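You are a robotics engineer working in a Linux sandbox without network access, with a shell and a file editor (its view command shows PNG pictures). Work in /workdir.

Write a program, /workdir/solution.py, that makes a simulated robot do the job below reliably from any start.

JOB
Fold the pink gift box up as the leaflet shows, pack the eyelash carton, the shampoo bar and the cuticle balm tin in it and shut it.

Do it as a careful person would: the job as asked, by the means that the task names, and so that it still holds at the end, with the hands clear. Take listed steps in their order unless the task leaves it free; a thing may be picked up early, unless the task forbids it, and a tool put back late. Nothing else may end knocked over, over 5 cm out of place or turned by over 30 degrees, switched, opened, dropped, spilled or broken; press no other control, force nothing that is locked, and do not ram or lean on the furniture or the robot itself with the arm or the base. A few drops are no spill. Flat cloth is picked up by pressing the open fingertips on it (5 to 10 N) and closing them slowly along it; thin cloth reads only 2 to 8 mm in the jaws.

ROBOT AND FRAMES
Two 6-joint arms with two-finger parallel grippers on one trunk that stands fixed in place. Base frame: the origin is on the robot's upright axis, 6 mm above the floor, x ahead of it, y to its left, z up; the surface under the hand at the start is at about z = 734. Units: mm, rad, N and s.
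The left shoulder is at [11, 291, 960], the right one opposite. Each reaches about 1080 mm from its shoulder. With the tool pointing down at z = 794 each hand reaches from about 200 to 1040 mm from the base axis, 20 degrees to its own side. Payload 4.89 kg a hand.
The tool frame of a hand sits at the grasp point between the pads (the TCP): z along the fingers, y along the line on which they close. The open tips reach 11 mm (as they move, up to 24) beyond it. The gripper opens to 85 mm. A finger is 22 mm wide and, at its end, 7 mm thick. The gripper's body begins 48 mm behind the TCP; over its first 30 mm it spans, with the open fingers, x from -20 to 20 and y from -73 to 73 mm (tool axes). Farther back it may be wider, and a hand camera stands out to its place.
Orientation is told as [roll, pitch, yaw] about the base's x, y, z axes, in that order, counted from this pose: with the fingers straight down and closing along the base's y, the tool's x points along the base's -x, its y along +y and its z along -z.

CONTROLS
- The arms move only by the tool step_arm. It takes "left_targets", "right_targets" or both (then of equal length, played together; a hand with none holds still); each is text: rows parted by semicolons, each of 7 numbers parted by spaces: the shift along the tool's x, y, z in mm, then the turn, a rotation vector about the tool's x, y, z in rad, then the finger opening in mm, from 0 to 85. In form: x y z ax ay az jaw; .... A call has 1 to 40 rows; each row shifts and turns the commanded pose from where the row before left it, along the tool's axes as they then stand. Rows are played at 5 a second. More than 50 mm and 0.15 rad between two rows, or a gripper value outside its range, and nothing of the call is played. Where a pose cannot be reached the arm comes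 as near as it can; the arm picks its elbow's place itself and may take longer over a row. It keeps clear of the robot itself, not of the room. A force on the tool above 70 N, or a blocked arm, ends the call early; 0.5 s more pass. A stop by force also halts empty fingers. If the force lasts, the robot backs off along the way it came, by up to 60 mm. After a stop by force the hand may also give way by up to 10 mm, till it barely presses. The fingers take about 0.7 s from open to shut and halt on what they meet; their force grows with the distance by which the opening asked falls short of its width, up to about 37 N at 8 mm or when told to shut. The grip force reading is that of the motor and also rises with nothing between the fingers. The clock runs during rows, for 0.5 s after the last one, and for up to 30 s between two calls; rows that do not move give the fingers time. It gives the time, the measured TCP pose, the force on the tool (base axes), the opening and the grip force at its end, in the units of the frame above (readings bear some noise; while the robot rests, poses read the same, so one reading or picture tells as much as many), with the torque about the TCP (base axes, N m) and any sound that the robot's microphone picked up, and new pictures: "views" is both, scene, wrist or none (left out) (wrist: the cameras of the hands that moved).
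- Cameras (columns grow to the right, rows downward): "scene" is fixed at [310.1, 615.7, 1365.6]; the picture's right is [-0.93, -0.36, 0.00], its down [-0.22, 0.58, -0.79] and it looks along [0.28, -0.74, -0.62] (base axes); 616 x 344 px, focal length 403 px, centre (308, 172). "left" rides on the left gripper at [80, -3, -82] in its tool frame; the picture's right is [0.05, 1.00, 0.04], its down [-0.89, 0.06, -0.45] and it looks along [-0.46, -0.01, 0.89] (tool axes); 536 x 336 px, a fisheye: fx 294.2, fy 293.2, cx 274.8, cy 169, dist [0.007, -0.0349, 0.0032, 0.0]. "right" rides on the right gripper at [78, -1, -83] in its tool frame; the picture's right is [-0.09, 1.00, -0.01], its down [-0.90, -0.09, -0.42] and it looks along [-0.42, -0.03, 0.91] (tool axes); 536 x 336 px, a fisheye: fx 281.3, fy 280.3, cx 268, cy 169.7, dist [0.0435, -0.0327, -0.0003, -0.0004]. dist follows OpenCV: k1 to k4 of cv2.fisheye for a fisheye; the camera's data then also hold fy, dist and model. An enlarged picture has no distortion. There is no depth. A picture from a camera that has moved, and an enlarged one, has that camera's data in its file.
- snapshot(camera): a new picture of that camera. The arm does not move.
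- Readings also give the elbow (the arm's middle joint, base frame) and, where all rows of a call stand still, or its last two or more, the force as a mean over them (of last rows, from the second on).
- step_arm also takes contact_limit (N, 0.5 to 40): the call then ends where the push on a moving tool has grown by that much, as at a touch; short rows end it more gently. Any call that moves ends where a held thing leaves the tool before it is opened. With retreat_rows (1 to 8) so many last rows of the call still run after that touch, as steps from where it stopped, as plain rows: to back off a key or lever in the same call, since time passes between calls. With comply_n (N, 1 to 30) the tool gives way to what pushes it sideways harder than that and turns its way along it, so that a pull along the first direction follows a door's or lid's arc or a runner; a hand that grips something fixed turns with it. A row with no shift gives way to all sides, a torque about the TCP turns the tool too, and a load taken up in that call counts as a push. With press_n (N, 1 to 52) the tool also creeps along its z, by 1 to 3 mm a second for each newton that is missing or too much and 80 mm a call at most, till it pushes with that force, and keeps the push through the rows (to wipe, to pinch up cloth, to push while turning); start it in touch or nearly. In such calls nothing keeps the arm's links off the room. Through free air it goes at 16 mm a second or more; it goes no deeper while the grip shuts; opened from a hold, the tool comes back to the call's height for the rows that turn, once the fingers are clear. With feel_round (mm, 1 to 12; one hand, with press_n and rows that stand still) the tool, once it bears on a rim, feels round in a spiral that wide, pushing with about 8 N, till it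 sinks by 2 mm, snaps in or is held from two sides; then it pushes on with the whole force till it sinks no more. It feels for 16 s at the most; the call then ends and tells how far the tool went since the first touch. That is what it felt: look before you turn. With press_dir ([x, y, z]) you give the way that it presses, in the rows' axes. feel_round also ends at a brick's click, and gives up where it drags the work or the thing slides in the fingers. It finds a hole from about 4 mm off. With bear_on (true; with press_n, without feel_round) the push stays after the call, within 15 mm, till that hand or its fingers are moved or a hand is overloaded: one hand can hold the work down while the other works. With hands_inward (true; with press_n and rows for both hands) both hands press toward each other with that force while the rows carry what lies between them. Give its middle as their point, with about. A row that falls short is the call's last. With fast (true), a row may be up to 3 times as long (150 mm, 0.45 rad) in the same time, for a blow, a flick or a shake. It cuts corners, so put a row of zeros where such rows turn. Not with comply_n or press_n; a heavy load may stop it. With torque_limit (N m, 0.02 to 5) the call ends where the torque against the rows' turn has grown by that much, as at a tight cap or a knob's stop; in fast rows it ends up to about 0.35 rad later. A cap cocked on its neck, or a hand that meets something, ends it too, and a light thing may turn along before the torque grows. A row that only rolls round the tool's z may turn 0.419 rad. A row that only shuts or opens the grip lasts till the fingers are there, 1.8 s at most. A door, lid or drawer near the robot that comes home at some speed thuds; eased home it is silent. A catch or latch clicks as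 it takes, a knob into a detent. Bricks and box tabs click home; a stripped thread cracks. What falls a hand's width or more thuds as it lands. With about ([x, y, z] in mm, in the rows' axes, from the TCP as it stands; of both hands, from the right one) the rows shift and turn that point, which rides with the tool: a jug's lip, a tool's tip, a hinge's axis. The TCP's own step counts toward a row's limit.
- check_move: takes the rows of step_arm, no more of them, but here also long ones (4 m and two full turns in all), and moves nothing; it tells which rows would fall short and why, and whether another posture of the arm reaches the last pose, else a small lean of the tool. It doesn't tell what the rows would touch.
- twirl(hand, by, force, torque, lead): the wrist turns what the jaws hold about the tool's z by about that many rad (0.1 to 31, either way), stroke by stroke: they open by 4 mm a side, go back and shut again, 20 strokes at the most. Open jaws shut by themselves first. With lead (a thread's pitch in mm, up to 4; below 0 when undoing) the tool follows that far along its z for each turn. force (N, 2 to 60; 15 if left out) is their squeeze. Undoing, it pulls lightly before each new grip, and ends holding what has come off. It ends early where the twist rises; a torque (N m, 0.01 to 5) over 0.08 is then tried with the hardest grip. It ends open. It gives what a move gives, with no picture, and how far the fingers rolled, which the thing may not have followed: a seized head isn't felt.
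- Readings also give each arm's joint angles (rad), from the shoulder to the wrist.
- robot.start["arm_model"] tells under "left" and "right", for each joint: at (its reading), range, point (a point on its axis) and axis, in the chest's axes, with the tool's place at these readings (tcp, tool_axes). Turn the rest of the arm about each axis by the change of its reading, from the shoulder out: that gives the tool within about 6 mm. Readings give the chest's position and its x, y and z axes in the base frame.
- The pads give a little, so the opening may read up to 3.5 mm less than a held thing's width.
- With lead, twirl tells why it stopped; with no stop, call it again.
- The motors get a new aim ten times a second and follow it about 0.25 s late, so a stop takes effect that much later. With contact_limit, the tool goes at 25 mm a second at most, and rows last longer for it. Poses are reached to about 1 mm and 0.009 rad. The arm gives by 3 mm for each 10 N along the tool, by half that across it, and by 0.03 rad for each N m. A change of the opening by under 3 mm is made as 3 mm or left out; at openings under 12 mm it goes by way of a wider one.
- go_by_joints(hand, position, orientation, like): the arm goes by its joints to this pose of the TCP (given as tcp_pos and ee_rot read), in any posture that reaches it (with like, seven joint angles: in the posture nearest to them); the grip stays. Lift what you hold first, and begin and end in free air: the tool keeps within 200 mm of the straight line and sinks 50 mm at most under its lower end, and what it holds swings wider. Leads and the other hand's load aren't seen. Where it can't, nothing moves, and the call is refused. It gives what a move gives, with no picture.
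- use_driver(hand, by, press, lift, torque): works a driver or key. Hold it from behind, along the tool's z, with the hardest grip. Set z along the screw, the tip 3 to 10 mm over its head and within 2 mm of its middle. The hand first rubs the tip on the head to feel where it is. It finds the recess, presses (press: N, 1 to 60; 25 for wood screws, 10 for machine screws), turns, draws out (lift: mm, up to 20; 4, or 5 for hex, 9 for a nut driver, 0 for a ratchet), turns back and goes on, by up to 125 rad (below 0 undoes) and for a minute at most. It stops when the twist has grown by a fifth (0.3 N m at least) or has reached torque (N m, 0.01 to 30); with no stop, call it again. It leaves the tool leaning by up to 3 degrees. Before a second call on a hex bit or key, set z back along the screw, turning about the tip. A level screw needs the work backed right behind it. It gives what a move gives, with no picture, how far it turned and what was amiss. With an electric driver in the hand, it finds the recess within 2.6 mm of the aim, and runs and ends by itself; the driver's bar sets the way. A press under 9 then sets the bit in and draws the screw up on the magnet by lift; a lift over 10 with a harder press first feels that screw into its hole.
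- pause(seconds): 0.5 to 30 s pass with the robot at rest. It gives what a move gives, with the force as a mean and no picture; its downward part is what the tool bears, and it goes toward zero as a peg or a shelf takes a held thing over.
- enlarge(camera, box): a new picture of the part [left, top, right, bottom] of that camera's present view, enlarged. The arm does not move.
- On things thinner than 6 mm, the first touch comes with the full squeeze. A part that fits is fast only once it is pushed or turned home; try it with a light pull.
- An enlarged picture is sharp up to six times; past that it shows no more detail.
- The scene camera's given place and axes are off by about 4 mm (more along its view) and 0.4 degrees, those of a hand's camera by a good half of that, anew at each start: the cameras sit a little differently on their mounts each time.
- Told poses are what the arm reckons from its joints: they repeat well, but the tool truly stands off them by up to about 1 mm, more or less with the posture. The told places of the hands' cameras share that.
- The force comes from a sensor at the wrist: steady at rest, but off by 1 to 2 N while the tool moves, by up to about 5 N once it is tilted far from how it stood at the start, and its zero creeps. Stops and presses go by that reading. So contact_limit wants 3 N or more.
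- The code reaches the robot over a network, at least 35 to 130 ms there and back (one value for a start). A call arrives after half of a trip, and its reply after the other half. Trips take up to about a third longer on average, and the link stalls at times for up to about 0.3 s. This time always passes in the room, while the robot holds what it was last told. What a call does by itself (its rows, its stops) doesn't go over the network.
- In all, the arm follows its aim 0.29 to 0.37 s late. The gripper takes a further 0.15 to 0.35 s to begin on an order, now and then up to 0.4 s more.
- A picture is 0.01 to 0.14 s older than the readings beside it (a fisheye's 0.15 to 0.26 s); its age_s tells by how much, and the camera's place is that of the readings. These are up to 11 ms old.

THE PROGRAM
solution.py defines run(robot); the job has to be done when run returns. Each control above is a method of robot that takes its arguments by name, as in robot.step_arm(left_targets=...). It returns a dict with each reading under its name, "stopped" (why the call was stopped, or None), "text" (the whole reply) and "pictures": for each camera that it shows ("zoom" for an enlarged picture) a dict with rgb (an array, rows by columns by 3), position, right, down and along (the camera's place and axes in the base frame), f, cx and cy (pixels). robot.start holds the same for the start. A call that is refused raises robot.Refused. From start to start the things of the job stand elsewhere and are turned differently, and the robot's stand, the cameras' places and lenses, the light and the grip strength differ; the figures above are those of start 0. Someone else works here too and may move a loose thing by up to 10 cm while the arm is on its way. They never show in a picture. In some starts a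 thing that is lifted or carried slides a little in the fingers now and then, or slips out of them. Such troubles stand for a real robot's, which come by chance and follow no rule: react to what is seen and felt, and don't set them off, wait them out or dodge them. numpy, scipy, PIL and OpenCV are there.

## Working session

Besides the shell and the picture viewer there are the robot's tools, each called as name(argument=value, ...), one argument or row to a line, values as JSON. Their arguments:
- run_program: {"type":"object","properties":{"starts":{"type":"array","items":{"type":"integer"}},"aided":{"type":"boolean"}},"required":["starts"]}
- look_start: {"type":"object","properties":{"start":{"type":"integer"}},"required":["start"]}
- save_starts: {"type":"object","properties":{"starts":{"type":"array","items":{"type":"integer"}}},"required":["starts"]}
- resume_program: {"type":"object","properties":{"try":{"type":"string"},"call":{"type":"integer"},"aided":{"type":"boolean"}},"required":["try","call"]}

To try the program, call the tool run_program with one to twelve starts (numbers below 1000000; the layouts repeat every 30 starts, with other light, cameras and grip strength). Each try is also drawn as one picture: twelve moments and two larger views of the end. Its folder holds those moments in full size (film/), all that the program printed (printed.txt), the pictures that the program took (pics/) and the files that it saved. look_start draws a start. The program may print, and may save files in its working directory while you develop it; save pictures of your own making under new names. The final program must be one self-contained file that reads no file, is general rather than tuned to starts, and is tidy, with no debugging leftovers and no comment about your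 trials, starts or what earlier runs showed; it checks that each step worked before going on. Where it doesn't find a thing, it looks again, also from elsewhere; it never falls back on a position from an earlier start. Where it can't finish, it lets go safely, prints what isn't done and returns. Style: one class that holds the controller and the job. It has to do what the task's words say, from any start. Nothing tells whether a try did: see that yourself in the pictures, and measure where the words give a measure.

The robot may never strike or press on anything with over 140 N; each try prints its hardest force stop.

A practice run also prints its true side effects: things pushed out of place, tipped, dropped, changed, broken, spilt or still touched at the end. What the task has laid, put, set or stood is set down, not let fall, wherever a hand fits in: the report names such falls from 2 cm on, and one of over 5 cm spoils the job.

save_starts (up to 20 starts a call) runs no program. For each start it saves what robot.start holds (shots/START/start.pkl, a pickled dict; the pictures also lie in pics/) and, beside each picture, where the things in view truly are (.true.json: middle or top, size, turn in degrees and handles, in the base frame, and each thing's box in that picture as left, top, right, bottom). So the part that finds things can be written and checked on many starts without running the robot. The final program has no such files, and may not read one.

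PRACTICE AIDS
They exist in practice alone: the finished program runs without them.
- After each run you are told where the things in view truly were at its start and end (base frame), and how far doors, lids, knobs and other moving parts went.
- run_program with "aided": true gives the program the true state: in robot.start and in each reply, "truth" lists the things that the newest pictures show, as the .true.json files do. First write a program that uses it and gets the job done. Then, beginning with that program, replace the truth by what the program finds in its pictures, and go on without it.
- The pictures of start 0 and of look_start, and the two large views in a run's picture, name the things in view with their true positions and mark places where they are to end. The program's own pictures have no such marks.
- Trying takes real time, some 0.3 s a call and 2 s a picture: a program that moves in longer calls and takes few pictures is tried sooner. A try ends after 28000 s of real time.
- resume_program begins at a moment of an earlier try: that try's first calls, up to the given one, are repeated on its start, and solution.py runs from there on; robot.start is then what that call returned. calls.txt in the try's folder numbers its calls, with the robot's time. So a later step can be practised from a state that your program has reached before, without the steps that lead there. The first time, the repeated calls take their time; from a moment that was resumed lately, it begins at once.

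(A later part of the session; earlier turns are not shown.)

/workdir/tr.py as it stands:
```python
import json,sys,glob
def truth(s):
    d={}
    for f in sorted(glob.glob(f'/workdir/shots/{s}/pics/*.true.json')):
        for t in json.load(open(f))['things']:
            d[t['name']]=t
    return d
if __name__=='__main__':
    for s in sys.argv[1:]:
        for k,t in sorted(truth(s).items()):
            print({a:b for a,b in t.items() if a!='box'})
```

```bash
cd /workdir && ls && cat lib.py && cat mk.sh
```

```text
e1.py
e2.py
e3.py
e4.py
geo.py
lib.py
mk.sh
mont.py
pics
rect.py
runs
shots
solution.py
start0
tr.py
import numpy as np, cv2, pickle
from scipy.spatial.transform import Rotation as Rot
from PIL import Image
np.set_printoptions(suppress=True,precision=1,linewidth=200)
DOWN=np.diag([-1.,1.,-1.])
def rx(d): return Rot.from_euler('x',d,degrees=True).as_matrix()
def ry(d): return Rot.from_euler('y',d,degrees=True).as_matrix()
def rz(d): return Rot.from_euler('z',d,degrees=True).as_matrix()
class Dev:
    def __init__(s,robot):
        s.robot=robot;s.last=dict(robot.start);s.cmd={};s.jaw={};s.T={};s.n=0
        for h in('left','right'):
            s.cmd[h]=s.pose(h);s.jaw[h]=min(85,max(0,s.last[h+'_gripper_width']))
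        s.note(robot.start)
    def note(s,r):
        s.last.update(r)
        for t in r.get('truth') or []: s.T[t['name'].replace('pink gift box ','')]=t
        return r
    def pose(s,h):
        return np.array(s.last[h+'_tcp_pos'],float),Rot.from_euler('xyz',s.last[h+'_ee_rot']).as_matrix()@DOWN
    def force(s,h): return np.array(s.last[h+'_contact_force'])
    def move(s,step=45,turn=.14,**kw):
        """left=/right=[(p,R,jaw),...] waypoints"""
        ways={h:kw.pop(h) for h in('left','right') if h in kw}
        n=max(map(len,ways.values()))
        poses={h:[] for h in ways};cur={h:(*s.cmd[h],s.jaw[h]) for h in ways}
        for i in range(n):
            k=1;seg={}
            for h,w in ways.items():
                p,R,j=w[min(i,len(w)-1)];p0,R0,j0=cur[h]
                p=p0 if p is None else np.array(p,float);R=R0 if R is None else R;j=j0 if j is None else j
                rv=Rot.from_matrix(R0.T@R).as_rotvec()
                k=max(k,int(np.ceil(np.linalg.norm(p-p0)/step)),int(np.ceil(np.linalg.norm(rv)/turn)))
                seg[h]=(p0,R0,p,rv,j);cur[h]=(p,R,j)
            for h,(p0,R0,p,rv,j) in seg.items():
                for t in np.arange(1,k+1)/k: poses[h].append((p0+t*(p-p0),R0@Rot.from_rotvec(t*rv).as_matrix(),j))
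        n=len(next(iter(poses.values())));views=kw.pop('views',None)
        for a in range(0,n,40):
            args=dict(kw)
            if views and a+40>=n: args['views']=views
            for h in poses:
                rows=[];p0,R0=s.cmd[h]
                for p,R,j in poses[h][a:a+40]:
                    rows.append(' '.join('%.5f'%v for v in[*R0.T@(p-p0),*Rot.from_matrix(R0.T@R).as_rotvec(),j]));p0,R0=p,R
                args[h+'_targets']=';'.join(rows);s.cmd[h]=(p0,R0);s.jaw[h]=j
            r=s.note(s.robot.step_arm(**args));s.n+=1
            odd=[l for l in r['text'].split('\n') if ':' not in l[:28] and 'allow a turn' not in l and l!=r['stopped'] or 'sound' in l]
            if odd: print('  [%d]'%s.n,odd)
            if r['stopped'] or 'short by' in r['text'] or 'press_n' in kw or 'comply_n' in kw:
                for h in (s.cmd if r['stopped'] else poses): s.cmd[h]=s.pose(h)
            if r['stopped']:
                print('  [%d] stopped:'%s.n,r['stopped'][:90]);break
        return r
    def snap(s,c):
        s.n+=1;return s.note(s.robot.snapshot(camera=c))['pictures'][c]
    def zoom(s,c,box):
        s.n+=1;return s.note(s.robot.enlarge(camera=c,box=[int(v) for v in box]))['pictures']['zoom']
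    def frame(s):
        b=s.T['pink gift box'];s.o=np.array([*b['centre'][:2],b['foot_top_z'][0]],float);s.B=rz(b['yaw']+90)
    def W(s,p,R,jaw=0,tip=(0,0,24)):
        """tool point `tip` at box-frame p with box-frame orientation R"""
        Rw=s.B@R
        return s.o+s.B@np.array(p,float)-Rw@np.array(tip,float),Rw,jaw
    def tip(s,h,tip=(0,0,24)):
        p,R=s.pose(h);return s.B.T@(p+R@np.array(tip,float)-s.o)
    def st(s,tag='',cam='scene'):
        r=s.note(s.robot.snapshot(camera=cam)) if cam else {'truth':[]}
        s.n+=bool(cam)
        ab=lambda n:''.join(w[0] for w in n.replace('pink gift box ','').split())
        b=s.T['pink gift box']
        print('[%d]'%s.n,tag,' '.join('%s=%.0f'%(ab(t['name']),t['now']) for t in r['truth'] if abs(t.get('now',0))>1),'| box',s.B.T@(np.array(b['centre'])-s.o),b['yaw'],b['tilt'],*['%s %s F%s'%(h[0],s.tip(h),s.B.T@s.force(h)) for h in('left','right')])
def tipz(w):
    s0=np.sin(np.radians(-5.9));s1=s0+w/2/57.15
    return 24+57.15*(np.sqrt(1-s1*s1)-np.sqrt(1-s0*s0))
def mf(d,h,t=1.):
    r=d.note(d.robot.pause(seconds=t));d.n+=1
    return d.B.T@np.array(r.get(h+'_mean force',r[h+'_contact_force']))
#!/bin/bash
cd /workdir; cat lib.py "$@" > solution.py
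```

```bash
cd /workdir && cat geo.py && cat e2.py e3.py e4.py
```

```text
import numpy as np,pickle,cv2
from scipy.spatial import ConvexHull
from lib import *
from functools import lru_cache
S=lambda a:np.sin(np.radians(a));C=lambda a:np.cos(np.radians(a))
def ori(s,out=0,back=0,spin=0): return rx(-s*out)@ry(-back)@rz(s*spin)@DOWN
def at(s,p,out=0,back=0,spin=0,jaw=0,tp=(0,0)):
    R=ori(s,out,back,spin);return np.array([p[0],s*p[1],p[2]])-R@[tp[0],s*tp[1],tipz(jaw)],R,jaw
def prism(yz,x0,x1): return np.array([(x,y,z) for y,z in yz for x in(x0,x1)],float)
@lru_cache(None)
def pieces(j):
    t=tipz(j);h=j/2;ky=np.interp(j,[0,50,85],[62,69,70]);kz=np.interp(j,[0,50,85],[-64,-77,-88]);o={}
    for s in(1,-1):
        m=lambda L:[(s*a,b) for a,b in L]
        o['pad%+d'%s]=prism(m([(h,t),(h+6.5,t),(h+6.5,t-37.5),(h,t-37.5)]),-11,11)
        o['fing%+d'%s]=prism(m([(h+6,t-6.5),(h+13.5,t-6.5),(h+33,t-49),(h+30,t-56),(h+2,t-48)]),-7.5,7.5)
        o['foll%+d'%s]=prism(m([(h+2,t-40),(h+13,t-40),(h+13,t-52),(h+2,t-52)]),-14,14)
        o['knuck%+d'%s]=prism(m([(h+33,t-49),(ky,kz),(ky-6,kz-7),(40,-85),(h+22,t-53)]),-11,11)
        o['link%+d'%s]=prism(m([(h+2,t-55),(h+13,t-55),(19,-84),(7,-84)]),-19,19)
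    o['palm']=prism([(-25,-50),(25,-50),(42,-80),(38,-100),(-38,-100),(-42,-80)],-15,15)
    cyl=lambda r,a,b:np.array([(r*C(q),r*S(q),z) for q in range(0,360,30) for z in(a,b)])
    o['body']=cyl(39,-100,-190);o['wrist']=cyl(46,-190,-300)
    o['xbox']=prism([(-16,-84),(16,-84),(16,-122),(-16,-122)],-55,-32)
    o['cam']=np.array([(x,y,z) for x,z in[(63,-94),(86,-83),(98,-105),(74,-116)] for y in(-16,16)],float)
    o['stalk']=np.array([(x,y,z) for x,z in[(37,-128),(37,-117),(70,-102),(73,-112)] for y in(-6,6)],float)
    r={}
    for k,v in o.items():
        H=ConvexHull(v);pts=[v]
        for f in H.simplices:
            for a,b in((0,1),(1,2),(0,2)): pts.append(np.linspace(v[f[a]],v[f[b]],6))
        r[k]=(np.unique(H.equations.round(5),axis=0),np.unique(np.vstack(pts).round(0),axis=0))
    return r
def dist(pose,P,skip=()):
    p,R,j=pose;Q=(P-p)@R
    return min((float((Q@e[:,:3].T+e[:,3]).max(1).min()),k) for k,(e,_) in pieces(round(j)).items() if not k.startswith(tuple(skip)))
def pts(pose,skip=()):
    p,R,j=pose;return np.vstack([v for k,(_,v) in pieces(round(j)).items() if not k.startswith(tuple(skip))])@R.T+p
sym=lambda L:L+[(x,-y) for x,y in L[::-1]]
PAN={'floor':(None,None,None,sym([(-54,93.2),(54,93.2)])),
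 'fw':('floor',(-54,0),(0,1),sym([(-112.4,90),(-54,90)])),'bw':('floor',(54,0),(0,-1),sym([(54,90),(113,90)])),
 'l':('bw',(113,0),(0,-1),sym([(113,82),(217.6,82)])),'tf':('l',(217.6,0),(0,-1),sym([(217.6,78),(252,78),(265,72),(271,58)]))}
for n,s in(('l',1),('r',-1)):
    m=lambda L:[(x,s*y) for x,y in L];ear=[(57,90),(57,136),(61,139.5),(95,139.5),(109,115),(110,90)]
    PAN[n+'be']=('bw',(0,s*90),(s,0),m(ear));PAN[n+'fe']=('fw',(0,s*90),(s,0),m([(-x,y) for x,y in ear]))
    PAN[n+'ow']=('floor',(0,s*93.2),(s,0),m([(-55.5,93.2),(55.5,93.2),(55.5,152.3),(-55.5,152.3)]))
    PAN[n+'wt']=(n+'ow',(0,s*152.3),(s,0),m([(-51.5,159.2),(51.5,159.2),(51.5,152.3),(-51.5,152.3)]))
    PAN[n+'iw']=(n+'wt',(0,s*159.2),(s,0),m([(-51.5,159.2),(51.5,159.2),(48.5,217),(-48.5,217)]))
    PAN[n+'lw']=('l',(0,s*82),(s,0),m([(115,82),(118,93),(124,104),(134,115),(146,124),(161,133),(195,133),(211,82)]))
GR={}
for k,(_,_,_,poly) in PAN.items():
    a=np.array(poly,np.float32);g=[(x,y) for x in np.arange(a[:,0].min(),a[:,0].max(),4) for y in np.arange(a[:,1].min(),a[:,1].max(),4) if cv2.pointPolygonTest(a,(float(x),float(y)),False)>0]
    for u,v in zip(a,np.roll(a,1,0)): g+=list(np.linspace(u,v,int(np.linalg.norm(u-v)/2)+2))
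    GR[k]=np.c_[np.array(g),np.full(len(g),1.4)]
def frames(ang):
    F={}
    for k,(par,pv,ax,_) in PAN.items():
        if par is None: F[k]=(np.eye(3),np.zeros(3));continue
        R0,t0=F[par];Q=Rot.from_rotvec(np.radians(ang.get(k,0))*np.r_[ax,0]).as_matrix();pv=np.r_[pv,1.4]
        F[k]=(R0@Q,R0@(pv-Q@pv)+t0)
    return F
def report(tag,poses,ang,lim=8,skip=('pad',)):
    F=frames(ang);out=[]
    for i,po in enumerate(poses):
        for k,(R,t) in F.items():
            d,n=dist(po,GR[k]@R.T+t,skip);d-=1.4
            if d<lim and not(k=='floor' and n.startswith('fing') and d>-1.5): out.append('%d:%s/%s %.0f'%(i,k,n,d))
        z=pts(po,('pad','fing'))[:,2].min()
        if z<30: out.append('%d:low %.0f'%(i,z))
    if len(poses)==2:
        d,n=min(dist(poses[0],pts(poses[1])),dist(poses[1],pts(poses[0])))
        if d<45: out.append('hands/%s %.0f'%(n,d))
    print(tag,' '.join(out))
def arm(s,p,R):
    """analytic UR posture: returns (spare reach, wrist1 pos, wrist2 pos, elbow, j5)"""
    base=np.array([60,s*420,960.]);w=p-R[:,2]*242-base;r=np.hypot(*w[:2]);a=np.arctan2(w[1],w[0])+s*np.arcsin(127/r)
    u=np.array([np.cos(a),np.sin(a),0]);n=np.array([-u[1],u[0],0]);ax=np.cross(R[:,2],n);ax/=np.linalg.norm(ax)
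    w1=w-100*ax+s*127*n;d=np.linalg.norm(w1);c=np.clip((425**2+d*d-392**2)/(850*d),-1,1);el=np.arctan2(w1[2],w1@u)+np.arccos(c)
    return 817-d,w1+base,w+base,base+425*(np.cos(el)*u+[0,0,np.sin(el)]),np.degrees(np.arcsin(R[:,2]@n))
from tr import truth
LAY=[truth(i) for i in range(20)]
def reach(tag,s,pose):
    o=[]
    for t in LAY:
        b=t['pink gift box'];B=rz(b['yaw']+90);c=np.array(b['centre'])-[0,0,1.4];r=arm(s,c+B@pose[0],B@pose[1]);o.append((r[0],r[1][2]-c[2]-60))
    o=np.array(o);print(tag,s,'spare',o[:,0].round().astype(int),'w1 min %.0f'%o[:,1].min())
def run(robot):
    d=Dev(robot);d.frame();W=d.W
    RH=rx(35)@DOWN
    S=lambda a:np.sin(np.radians(a));C=lambda a:np.cos(np.radians(a))
    d.move(right=[W([35,10,150],RH),W([35,10,15],RH)],left=[W([-130,60,150],DOWN)])
    J=50;tp=(0,-25,tipz(50))
    for name,Q,h,R0,Y,F,angles in[('left outer wall',rz(-90),93.2,123.6,-25,4,(3,6,9,12,15,20,25,30)),('front wall',np.eye(3),54,58.4,25,13,(3,6,9,12,15,18,21,25,30,40,50))]:
        RL=Q@ry(-5)@rz(-90)@DOWN
        if h>60: RL=RL@rz(180);tp=(0,25,tipz(50))
        else: tp=(0,-25,tipz(50))
        L=lambda p:W(Q@p,RL,J,tp)
        d.move(left=[L([-h-R0-10,Y,100]),L([-h-R0-10,Y,12])])
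        d.move(left=[L([-h-R0-10,Y,-5])],step=2,contact_limit=4);print(name,d.tip('left',tp))
        z=d.tip('left',tp)[2]-1
        d.move(right=[W([35,10,-9],RH)])
        for r in np.arange(R0+4,R0-16,-1):
            d.move(left=[L([-h-r,Y,z])],step=3);f=Q.T@mf(d,'left',.5)
            if f[0]<-F:break
        print(r,d.tip('left',tp),f)
        pre=R0-r
        def arc(a): return L([-h+pre-R0*C(a)-1.4*S(a),Y,z+R0*S(a)])
        b0=0
        for a in angles:
            d.move(left=[arc(b) for b in range(b0+1,a+1)],step=3);b0=a;d.snap('scene');print(a,[d.T[n]['now'] for n in(name,'left wall top','left inner wall')],Q.T@d.tip('left',tp),Q.T@mf(d,'left'))
            if a>9 and d.T[name]['now']<2:break
        d.move(left=[L([-h-R0-10,Y,R0*S(a)]),L([-h-R0-10,Y,100])],step=8);d.st('rel')
    def push(a,r=45): return W([-54-r*np.cos(np.radians(a))-11,Y,2+r*np.sin(np.radians(a))],RL)
    if d.T['front wall']['now']<5:return
    RL=rx(-25)@DOWN;Y=50
    d.move(left=[W([-130,Y,70],RL)]*5)
    for a in(90,120,150):
        d.move(left=[W([-130,Y,6],RL)]+[push(b) for b in range(10,a+1,10)],step=10);d.st('a%d'%a)
        d.move(left=[push(b) for b in range(a,9,-10)]+[W([-130,Y,10],RL)],step=10);d.st('rel')
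    robot.pause(seconds=20);d.st('later')
S=lambda a:np.sin(np.radians(a));C=lambda a:np.cos(np.radians(a))
def run(robot):
    d=Dev(robot);d.snap('scene');d.frame();W=d.W
    d.move(right=[(d.cmd['right'][0]-[0,0,1],None,0)]);d.st()
    RL=rx(-25)@DOWN;Y=50
    def push(a,r=50): return W([-54-r*np.cos(np.radians(a))-11,Y,2+r*np.sin(np.radians(a))],RL)
    def cyc(a,t):
        d.move(left=[push(b) for b in range(40,a+1,10)],step=10)
        while t>0: robot.pause(seconds=min(t,30));t-=30
        d.st('a%d'%a)
        d.move(left=[push(b) for b in range(a,39,-10)],step=10);d.st('rel %s'%d.last['clock'])
    for t in(0,3,6,12,24,48,96): cyc(130,t)
    robot.pause(seconds=30);d.st();robot.pause(seconds=30);d.st()
    d.zoom('scene',[260,140,480,280])
    d.zoom('scene',[350,265,440,315])
def run(robot):
    np.set_printoptions(precision=2)
    d=Dev(robot);d.frame();W=d.W
    P=np.array([60,300,0.])
    d.move(left=[W(P+[0,0,100],DOWN)])
    for name,R,J in[('0',DOWN,0),('x15',rx(15)@DOWN,0),('x30',rx(30)@DOWN,0),('x45',rx(45)@DOWN,0),('y15',ry(15)@DOWN,0),('y30',ry(30)@DOWN,0),('y45',ry(45)@DOWN,0),('j30',DOWN,30),('j60',DOWN,60),('j85',DOWN,85)]:
        tp=(0,0,tipz(J))
        d.move(left=[W(P+[0,0,12 if J==0 else 6],R,J,tp)]*2)
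        d.move(left=[W(P+[0,0,-5],R,J,tp)],step=2,contact_limit=4);print(name,d.tip('left',tp),d.force('left'))
    c=robot.start['pictures']['scene']
    al,ri,dn=[np.array(c[k]) for k in('along','right','down')]
    p=np.array(c['position'])+al*600+dn*60
    R=Rot.from_matrix(np.c_[al,np.cross(dn,al),dn]).as_matrix()
    for J in(85,50,0):
        d.move(left=[(p,R,J)]*5);d.zoom('scene',[308-134,172-75,308+134,172+75]);print(d.pose('left'))
    R=R@rz(90)
    d.move(left=[(p,R,0)]*2);d.zoom('scene',[308-134,172-75,308+134,172+75]);print(d.pose('left'))
    pickle.dump((p,R),open('pr.pkl','wb'))
```

View /workdir/start0/pics/000_scene.png

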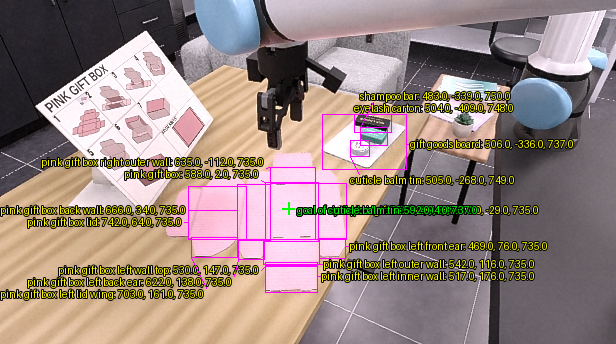

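```bash
cd /workdir && ls pics runs runs/002*/pics shots/0 shots/0/pics; cat tr.py rect.py mont.py; python3 -c "
from tr import truth
for k,v in truth(10).items(): print(k,v)" | cut -c1-420
```

```text
pics:
m.png

runs:
002_start10
003_start10
004_start10
005_start10
006_start10
007_start10
008_start10
009_start10
010_start10
011_start10
012_start10
013_start10

runs/002_start10/pics:
000_left.json
000_left.png
000_right.json
000_right.png
000_scene.json
000_scene.png
001_zoom.json
001_zoom.png
002_zoom.json
002_zoom.png
003_zoom.json
003_zoom.png
004_zoom.json
004_zoom.png
005_zoom.json
005_zoom.png
006_zoom.json
006_zoom.png
007_zoom.json
007_zoom.png

shots/0:
pics
start.pkl

shots/0/pics:
000_left.json
000_left.png
000_left.true.json
000_right.json
000_right.png
000_right.true.json
000_scene.json
000_scene.png
000_scene.true.json
import json,sys,glob
def truth(s):
    d={}
    for f in sorted(glob.glob(f'/workdir/shots/{s}/pics/*.true.json')):
        for t in json.load(open(f))['things']:
            d[t['name']]=t
    return d
if __name__=='__main__':
    for s in sys.argv[1:]:
        for k,t in sorted(truth(s).items()):
            print({a:b for a,b in t.items() if a!='box'})
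import numpy as np, cv2, json
from PIL import Image
def load(p):
    c=json.load(open(p+'.json'));c['rgb']=np.array(Image.open(p+'.png').convert('RGB'));return c
def project(c,P):
    d=P-np.array(c['position']);x=d@np.array(c['right']);y=d@np.array(c['down']);z=d@np.array(c['along'])
    if c.get('model')=='fisheye':
        r=np.hypot(x,y)+1e-9;th=np.arctan2(r,z);k=c['dist'];t2=th*th
        td=th*(1+t2*(k[0]+t2*(k[1]+t2*(k[2]+t2*k[3]))))
        return np.stack([c['cx']+c['f']*td*x/r,c['cy']+c['fy']*td*y/r],-1)
    return np.stack([c['cx']+c['f']*x/z,c['cy']+c.get('fy',c['f'])*y/z],-1)
def rectify(c,o,yaw,xr,yr,s):
    a=np.radians(yaw);ex=np.array([np.cos(a),np.sin(a),0]);ey=np.array([-np.sin(a),np.cos(a),0])
    X,Y=np.meshgrid(np.arange(xr[1],xr[0],-1/s),np.arange(yr[1],yr[0],-1/s),indexing='ij')
    P=np.array(o)+X[...,None]*ex+Y[...,None]*ey
    uv=project(c,P).astype(np.float32)-0.5
    return cv2.remap(c['rgb'],uv[...,0],uv[...,1],cv2.INTER_CUBIC)
import sys
from PIL import Image
def mont(files,out,cols=2,scale=1):
    ims=[Image.open(f).convert('RGB') for f in files]
    w=max(i.width for i in ims);h=max(i.height for i in ims)
    rows=(len(ims)+cols-1)//cols
    W=Image.new('RGB',(w*cols,h*rows))
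    for k,i in enumerate(ims): W.paste(i,(w*(k%cols),h*(k//cols)))
    if scale!=1: W=W.resize((int(W.width*scale),int(W.height*scale)),Image.LANCZOS)
    W.save(out)
if __name__=='__main__':
    mont(sys.argv[3:],'/workdir/pics/m.png',int(sys.argv[1]),float(sys.argv[2]))
pink gift box {'name': 'pink gift box', 'centre': [668.0, 1.0, 742.0], 'size': [186.0, 108.0, 3.0], 'yaw': -84.0, 'tilt': 0, 'foot_top_z': [740.0, 743.0], 'box': [316, 197, 387, 258]}
eyelash carton {'name': 'eyelash carton', 'centre': [547.0, -307.0, 754.0], 'size': [100.0, 48.0, 15.0], 'yaw': -86.0, 'tilt': 0, 'foot_top_z': [747.0, 762.0], 'box': [360, 136, 387, 160]}
pink gift box inside {'name': 'pink gift box inside', 'top': [672.0, 2.0, 743.0], 'size': [142.0, 81.0], 'yaw': -84.0}
shampoo bar {'name': 'shampoo bar', 'centre': [642.0, -318.0, 756.0], 'size': [72.0, 49.0, 18.0], 'yaw': -88.0, 'tilt': 0, 'foot_top_z': [747.0, 765.0], 'box': [328, 138, 350, 156]}
cuticle balm tin {'name': 'cuticle balm tin', 'centre': [708.0, -327.0, 756.0], 'size': [49.0, 49.0, 18.0], 'yaw': 59.0, 'tilt': 0, 'foot_top_z': [747.0, 765.0], 'box': [306, 140, 324, 153]}
gift goods board {'name': 'gift goods board', 'centre': [640.0, -314.0, 744.0], 'size': [142.0, 238.0, 6.0], 'yaw': 95.0, 'tilt': 0, 'foot_top_z': [740.0, 747.0], 'box': [294, 135, 387, 170]}
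pink gift box left wall top {'name': 'pink gift box left wall top', 'centre': [653.0, 156.0, 742.0], 'moves': 'turns', 'axis': [1.0, 0.1, 0.0], 'pivot': [653.0, 153.0, 742.0], 'now': 0.0, 'shut_open': [90.0, 0.0], 'box': [345, 272, 397, 282]}
pink gift box left inner wall {'name': 'pink gift box left inner wall', 'centre': [650.0, 189.0, 742.0], 'handles': [[647.0, 210.0, 742.0]], 'moves': 'turns', 'axis': [1.0, 0.1, 0.0], 'pivot': [652.0, 160.0, 742.0], 'now': 0.0, 'shut_open': [90.0, 0.0], 'box': [346, 274, 407, 307]}
pink gift box left outer wall {'name': 'pink gift box left outer wall', 'centre': [656.0, 124.0, 742.0], 'moves': 'turns', 'axis': [1.0, 0.1, 0.0], 'pivot': [659.0, 94.0, 742.0], 'now': -0.0, 'shut_open': [90.0, 0.0], 'box': [336, 251, 398, 281]}
pink gift box left front ear {'name': 'pink gift box left front ear', 'centre': [575.0, 106.0, 742.0], 'handles': [[577.0, 125.0, 742.0]], 'moves': 'turns', 'axis': [1.0, 0.1, 0.0], 'pivot': [575.0, 83.0, 742.0], 'now': -0.0, 'shut_open': [90.0, 0.0], 'box': [388, 246, 417, 267]}
pink gift box left back ear {'name': 'pink gift box left back ear', 'centre': [739.0, 122.0, 742.0], 'handles': [[733.0, 140.0, 742.0]], 'moves': 'turns', 'axis': [1.0, 0.1, 0.0], 'pivot': [743.0, 99.0, 742.0], 'now': 0.0, 'shut_open': [90.0, 0.0], 'box': [308, 257, 340, 279]}
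pink gift box left lid wing {'name': 'pink gift box left lid wing', 'centre': [823.0, 120.0, 742.0], 'handles': [[832.0, 142.0, 742.0]], 'moves': 'turns', 'axis': [1.0, 0.1, 0.0], 'pivot': [823.0, 99.0, 742.0], 'now': 0.0, 'shut_open': [90.0, 0.0], 'box': [257, 258, 305, 284]}
pink gift box front wall {'name': 'pink gift box front wall', 'centre': [585.0, -7.0, 742.0], 'moves': 'turns', 'axis': [-0.1, 1.0, 0.0], 'pivot': [614.0, -4.0, 742.0], 'now': 0.0, 'shut_open': [90.0, 0.0], 'box': [361, 195, 414, 250]}
pink gift box right inner wall {'name': 'pink gift box right inner wall', 'centre': [686.0, -186.0, 742.0], 'handles': [[688.0, -207.0, 742.0]], 'moves': 'turns', 'axis': [-1.0, -0.1, 0.0], 'pivot': [683.0, -157.0, 742.0], 'now': 0.0, 'shut_open': [90.0, 0.0], 'box': [309, 170, 352, 186]}
pink gift box back wall {'name': 'pink gift box back wall', 'centre': [751.0, 9.0, 742.0], 'moves': 'turns', 'axis': [0.1, -1.0, 0.0], 'pivot': [722.0, 7.0, 742.0], 'now': -0.0, 'shut_open': [90.0, 0.0], 'box': [292, 203, 336, 262]}
pink gift box right wall top {'name': 'pink gift box right wall top', 'centre': [683.0, -154.0, 742.0], 'moves': 'turns', 'axis': [-1.0, -0.1, 0.0], 'pivot': [683.0, -150.0, 742.0], 'now': 0.0, 'shut_open': [90.0, 0.0], 'box': [312, 182, 352, 188]}
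```

```bash
cd /workdir && python3 mont.py 3 0.8 runs/002_start10/pics/00[1-6]_zoom.png
```

```text
(no output)
```

View /workdir/pics/m.png

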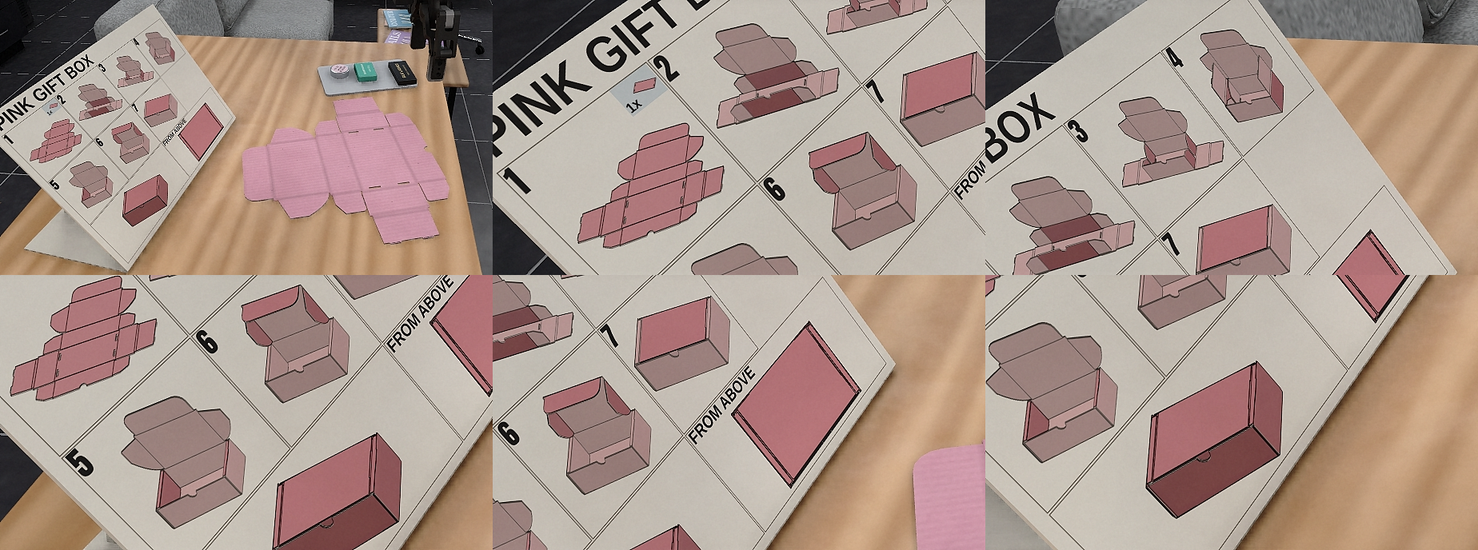

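```bash
cd /workdir && mkdir -p src && cat > src/a_base.py <<'EOF'
"""Folds the pink gift box, packs the three goods in it and shuts it.

The box frame has its origin on the table under the middle of the box floor, X toward
the lid, Y to the left and Z up. A hand, or a side of the box, is +1 (left) or -1 (right).
Lengths are in mm and angles in degrees.
"""
import cv2
import numpy as np
from scipy.spatial.transform import Rotation

HAND = {1: 'left', -1: 'right'}
DOWN = np.diag([-1.0, 1.0, -1.0])


def sin(angle):
    return np.sin(np.radians(angle))


def cos(angle):
    return np.cos(np.radians(angle))


def turn(axis, angle):
    return Rotation.from_euler(axis, angle, degrees=True).as_matrix()


def tip_length(jaw):
    """How far the fingertips reach beyond the TCP at this opening."""
    return 24 + 57.15 * (np.sqrt(1 - (sin(-5.9) + jaw / 114.3) ** 2) - cos(5.9))


class GiftBoxJob:
    def __init__(self, robot):
        self.robot = robot
        self.reading = dict(robot.start)
        self.aim = {s: self.pose(s) for s in HAND}
        self.jaw = {s: float(np.clip(self.width(s), 0, 85)) for s in HAND}
        self.origin = np.zeros(3)
        self.axes = np.eye(3)

    # ---- readings and motion ----

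    def note(self, reply):
        self.reading.update(reply)
        return reply

    def pose(self, s):
        rot = Rotation.from_euler('xyz', self.reading[HAND[s] + '_ee_rot']).as_matrix()
        return np.array(self.reading[HAND[s] + '_tcp_pos'], float), rot @ DOWN

    def width(self, s):
        return self.reading[HAND[s] + '_gripper_width']

    def force(self, s):
        """The force on a hand, in box axes."""
        return self.axes.T @ np.array(self.reading[HAND[s] + '_contact_force'], float)

    def tip(self, s, pad=0):
        """Where the fingertips are in the box frame, Y counted toward the hand's side."""
        place, rot = self.pose(s)
        point = place + rot @ [0, s * pad * self.jaw[s] / 2, tip_length(self.jaw[s])]
        return self.axes.T @ (point - self.origin) * [1, s, 1]

    def at(self, s, point, out=0, back=0, spin=0, jaw=0, pad=0):
        """The pose of hand s with its fingertips at a point of the box frame.

        Y and the angles are mirrored for the right hand. The wrist leans `out` to the hand's
        own side and `back` to the front of the box; `pad` (+1, -1) picks one pad's edge.
        """
        rot = self.axes @ turn('x', -s * out) @ turn('y', -back) @ turn('z', s * spin) @ DOWN
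        place = self.origin + self.axes @ (np.array(point, float) * [1, s, 1])
        return place - rot @ [0, s * pad * jaw / 2, tip_length(jaw)], rot, jaw

    def wait(self, seconds):
        return self.note(self.robot.pause(seconds=seconds))

    def move(self, ways, step=40, spin=0.14, **options):
        """Plays {hand: [(place, rot, jaw), ...]}; tells whether it ran to its end."""
        rows = {s: [] for s in ways}
        now = {s: self.aim[s] for s in ways}
        for i in range(max(map(len, ways.values()))):
            goal = {s: way[min(i, len(way) - 1)] for s, way in ways.items()}
            shift = {s: goal[s][0] - now[s][0] for s in ways}
            twist = {s: Rotation.from_matrix(now[s][1].T @ goal[s][1]).as_rotvec() for s in ways}
            count = int(np.ceil(max(max(1, np.linalg.norm(shift[s]) / step, np.linalg.norm(twist[s]) / spin)
                                    for s in ways)))
            for s in ways:
                for k in range(1, count + 1):
                    rot = now[s][1] @ Rotation.from_rotvec(twist[s] * k / count).as_matrix()
                    rows[s].append((now[s][0] + shift[s] * k / count, rot, goal[s][2]))
                now[s] = goal[s][:2]
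        for first in range(0, len(next(iter(rows.values()))), 40):
            targets = {}
            for s in ways:
                lines = []
                for place, rot, jaw in rows[s][first:first + 40]:
                    was, was_rot = self.aim[s]
                    numbers = [*was_rot.T @ (place - was), *Rotation.from_matrix(was_rot.T @ rot).as_rotvec(), jaw]
                    lines.append(' '.join('%.5f' % v for v in numbers))
                    self.aim[s], self.jaw[s] = (place, rot), jaw
                targets[HAND[s] + '_targets'] = ';'.join(lines)
            reply = self.note(self.robot.step_arm(**targets, **options))
            if reply['stopped']:
                self.aim = {s: self.pose(s) for s in HAND}
                return False
            if 'short by' in reply['text'] or 'press_n' in options:
                self.aim.update({s: self.pose(s) for s in ways})
        return True

    def go(self, s, *poses, **options):
        return self.move({s: list(poses)}, **options)

    def shifted(self, s, shift, jaw=None):
        """The aim of a hand, shifted in the box frame (Y toward the hand's side)."""
        place, rot = self.aim[s]
        return place + self.axes @ (np.array(shift, float) * [1, s, 1]), rot, self.jaw[s] if jaw is None else jaw

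EOF
cat > src/z_dev.py <<'EOF'

import pickle
np.set_printoptions(suppress=True,precision=1,linewidth=220)
AB={'front wall':'fw','back wall':'bw','lid':'l','tuck flap':'tf'}
class Dev(GiftBoxJob):
    def __init__(s,robot):
        s.T={};s.n=0;s.fresh=set();super().__init__(robot);s.n=-1;s.note(robot.start)
    def note(s,r):
        s.n+=1
        if r.get('truth'): s.fresh=set()
        for t in r.get('truth') or []:
            n=t['name'].replace('pink gift box ','')
            if 'now' in t: n=''.join(w[0] for w in n.split())
            s.T[n]=t;s.fresh.add(n)
        if s.n and 'left_tcp_pos' in r:
            odd=[l[:150] for l in r['text'].split('\n') if (':' not in l[:28] or 'sound' in l) and 'allow a turn' not in l and 'picture' not in l and l.strip()]
            if odd: print('  [%d]'%s.n,odd)
        return super().note(r)
    def snap(s,c): return s.note(s.robot.snapshot(camera=c))['pictures'][c]
    def zoom(s,c,box): return s.note(s.robot.enlarge(camera=c,box=[int(v) for v in box]))['pictures']['zoom']
    def zs(s,p=(0,0,40),half=70):
        c=s.sc;d=s.origin+s.axes@np.array(p,float)-c['position'];z=d@c['along'];u=c['cx']+c['f']*(d@c['right'])/z;v=c['cy']+c['f']*(d@c['down'])/z
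        h=half*.7
        return s.zoom('scene',[max(0,u-half),max(0,v-h),min(616,u+half),min(344,v+h)])
    def frame(s):
        s.sc=s.snap('scene');b=s.T['pink gift box']
        s.origin=np.array([*b['centre'][:2],b['foot_top_z'][0]],float);s.axes=turn('z',b['yaw']+90)
    def st(s,tag='',cam='z',**k):
        if cam=='z': s.zs(**k)
        elif cam: s.snap(cam)
        b=s.T['pink gift box']
        print('[%d]'%s.n,tag,' '.join('%s=%.0f'%(n,t['now']) for n,t in sorted(s.T.items()) if n in s.fresh and abs(t.get('now',0))>1),'| box',s.axes.T@(np.array(b['centre'])-s.origin),b['yaw'],b['tilt'],*['%s%s F%s'%(HAND[h][0],s.tip(h),s.force(h)) for h in HAND if s.tip(h)[2]<190])
EOF
cat > mk.sh <<'EOF'
#!/bin/bash
cd /workdir; cat src/[a-y]_*.py src/z_dev.py "$@" > solution.py; python3 -m py_compile solution.py
EOF
cat > src/c_fold.py <<'EOF'
    # ---- folding ----

    def hold(self, s, point, out, back, spin, depth=13):
        """Pins the box floor to the table with the shut fingers of hand s."""
        x, y = point
        rest = 2.8 + 4.7 * sin(out) + 11 * sin(abs(back))
        self.go(s, self.at(s, (x, y, rest + 12), out, back, spin))
        self.go(s, self.at(s, (x, y, rest - depth), out, back, spin), step=5)

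    def feel_table(self, s, pose_at, pad):
        """The height at which the fingertip meets the table under pose_at(z)."""
        self.go(s, pose_at(10))
        self.go(s, pose_at(-8), step=2, contact_limit=4)
        return self.tip(s, pad)[2]

EOF
cat > t.py <<'EOF'
def run(robot):
    d=Dev(robot);d.frame();s=1
    P=lambda x,z,y=97,out=0,back=-5,spin=-73,jaw=50:d.at(s,(x,y,z),out,back,spin,jaw,1)
    d.move({s:[P(220,120)],-s:[d.at(-s,(-35,50,120),30,35,-15)]})
    z=d.feel_table(s,lambda z:P(218,z),1)-1;print('z',z)
    d.hold(-s,(-35,50),30,35,-15);d.st('hold',p=(100,0,40),half=100)
    d.go(s,P(212,z));f0=d.force(s)
    for x in np.arange(209,190,-1.5):
        d.go(s,P(x,z));f=d.force(s);print(x,f,d.tip(s,1))
        if f[0]>6: break
    R=152.3;pre=54+R-x;b0=0
    for a in (3,6,10,15,20,25,30,35,40,45):
        d.go(s,*[P(54+(R-b*.06)*cos(b)-pre,z+(R-b*.06)*sin(b)) for b in range(b0+1,a+1)],step=4);b0=a
        d.st('a%d'%a,p=(100,0,40),half=100)
EOF
./mk.sh t.py
```

```text
(no output)
```

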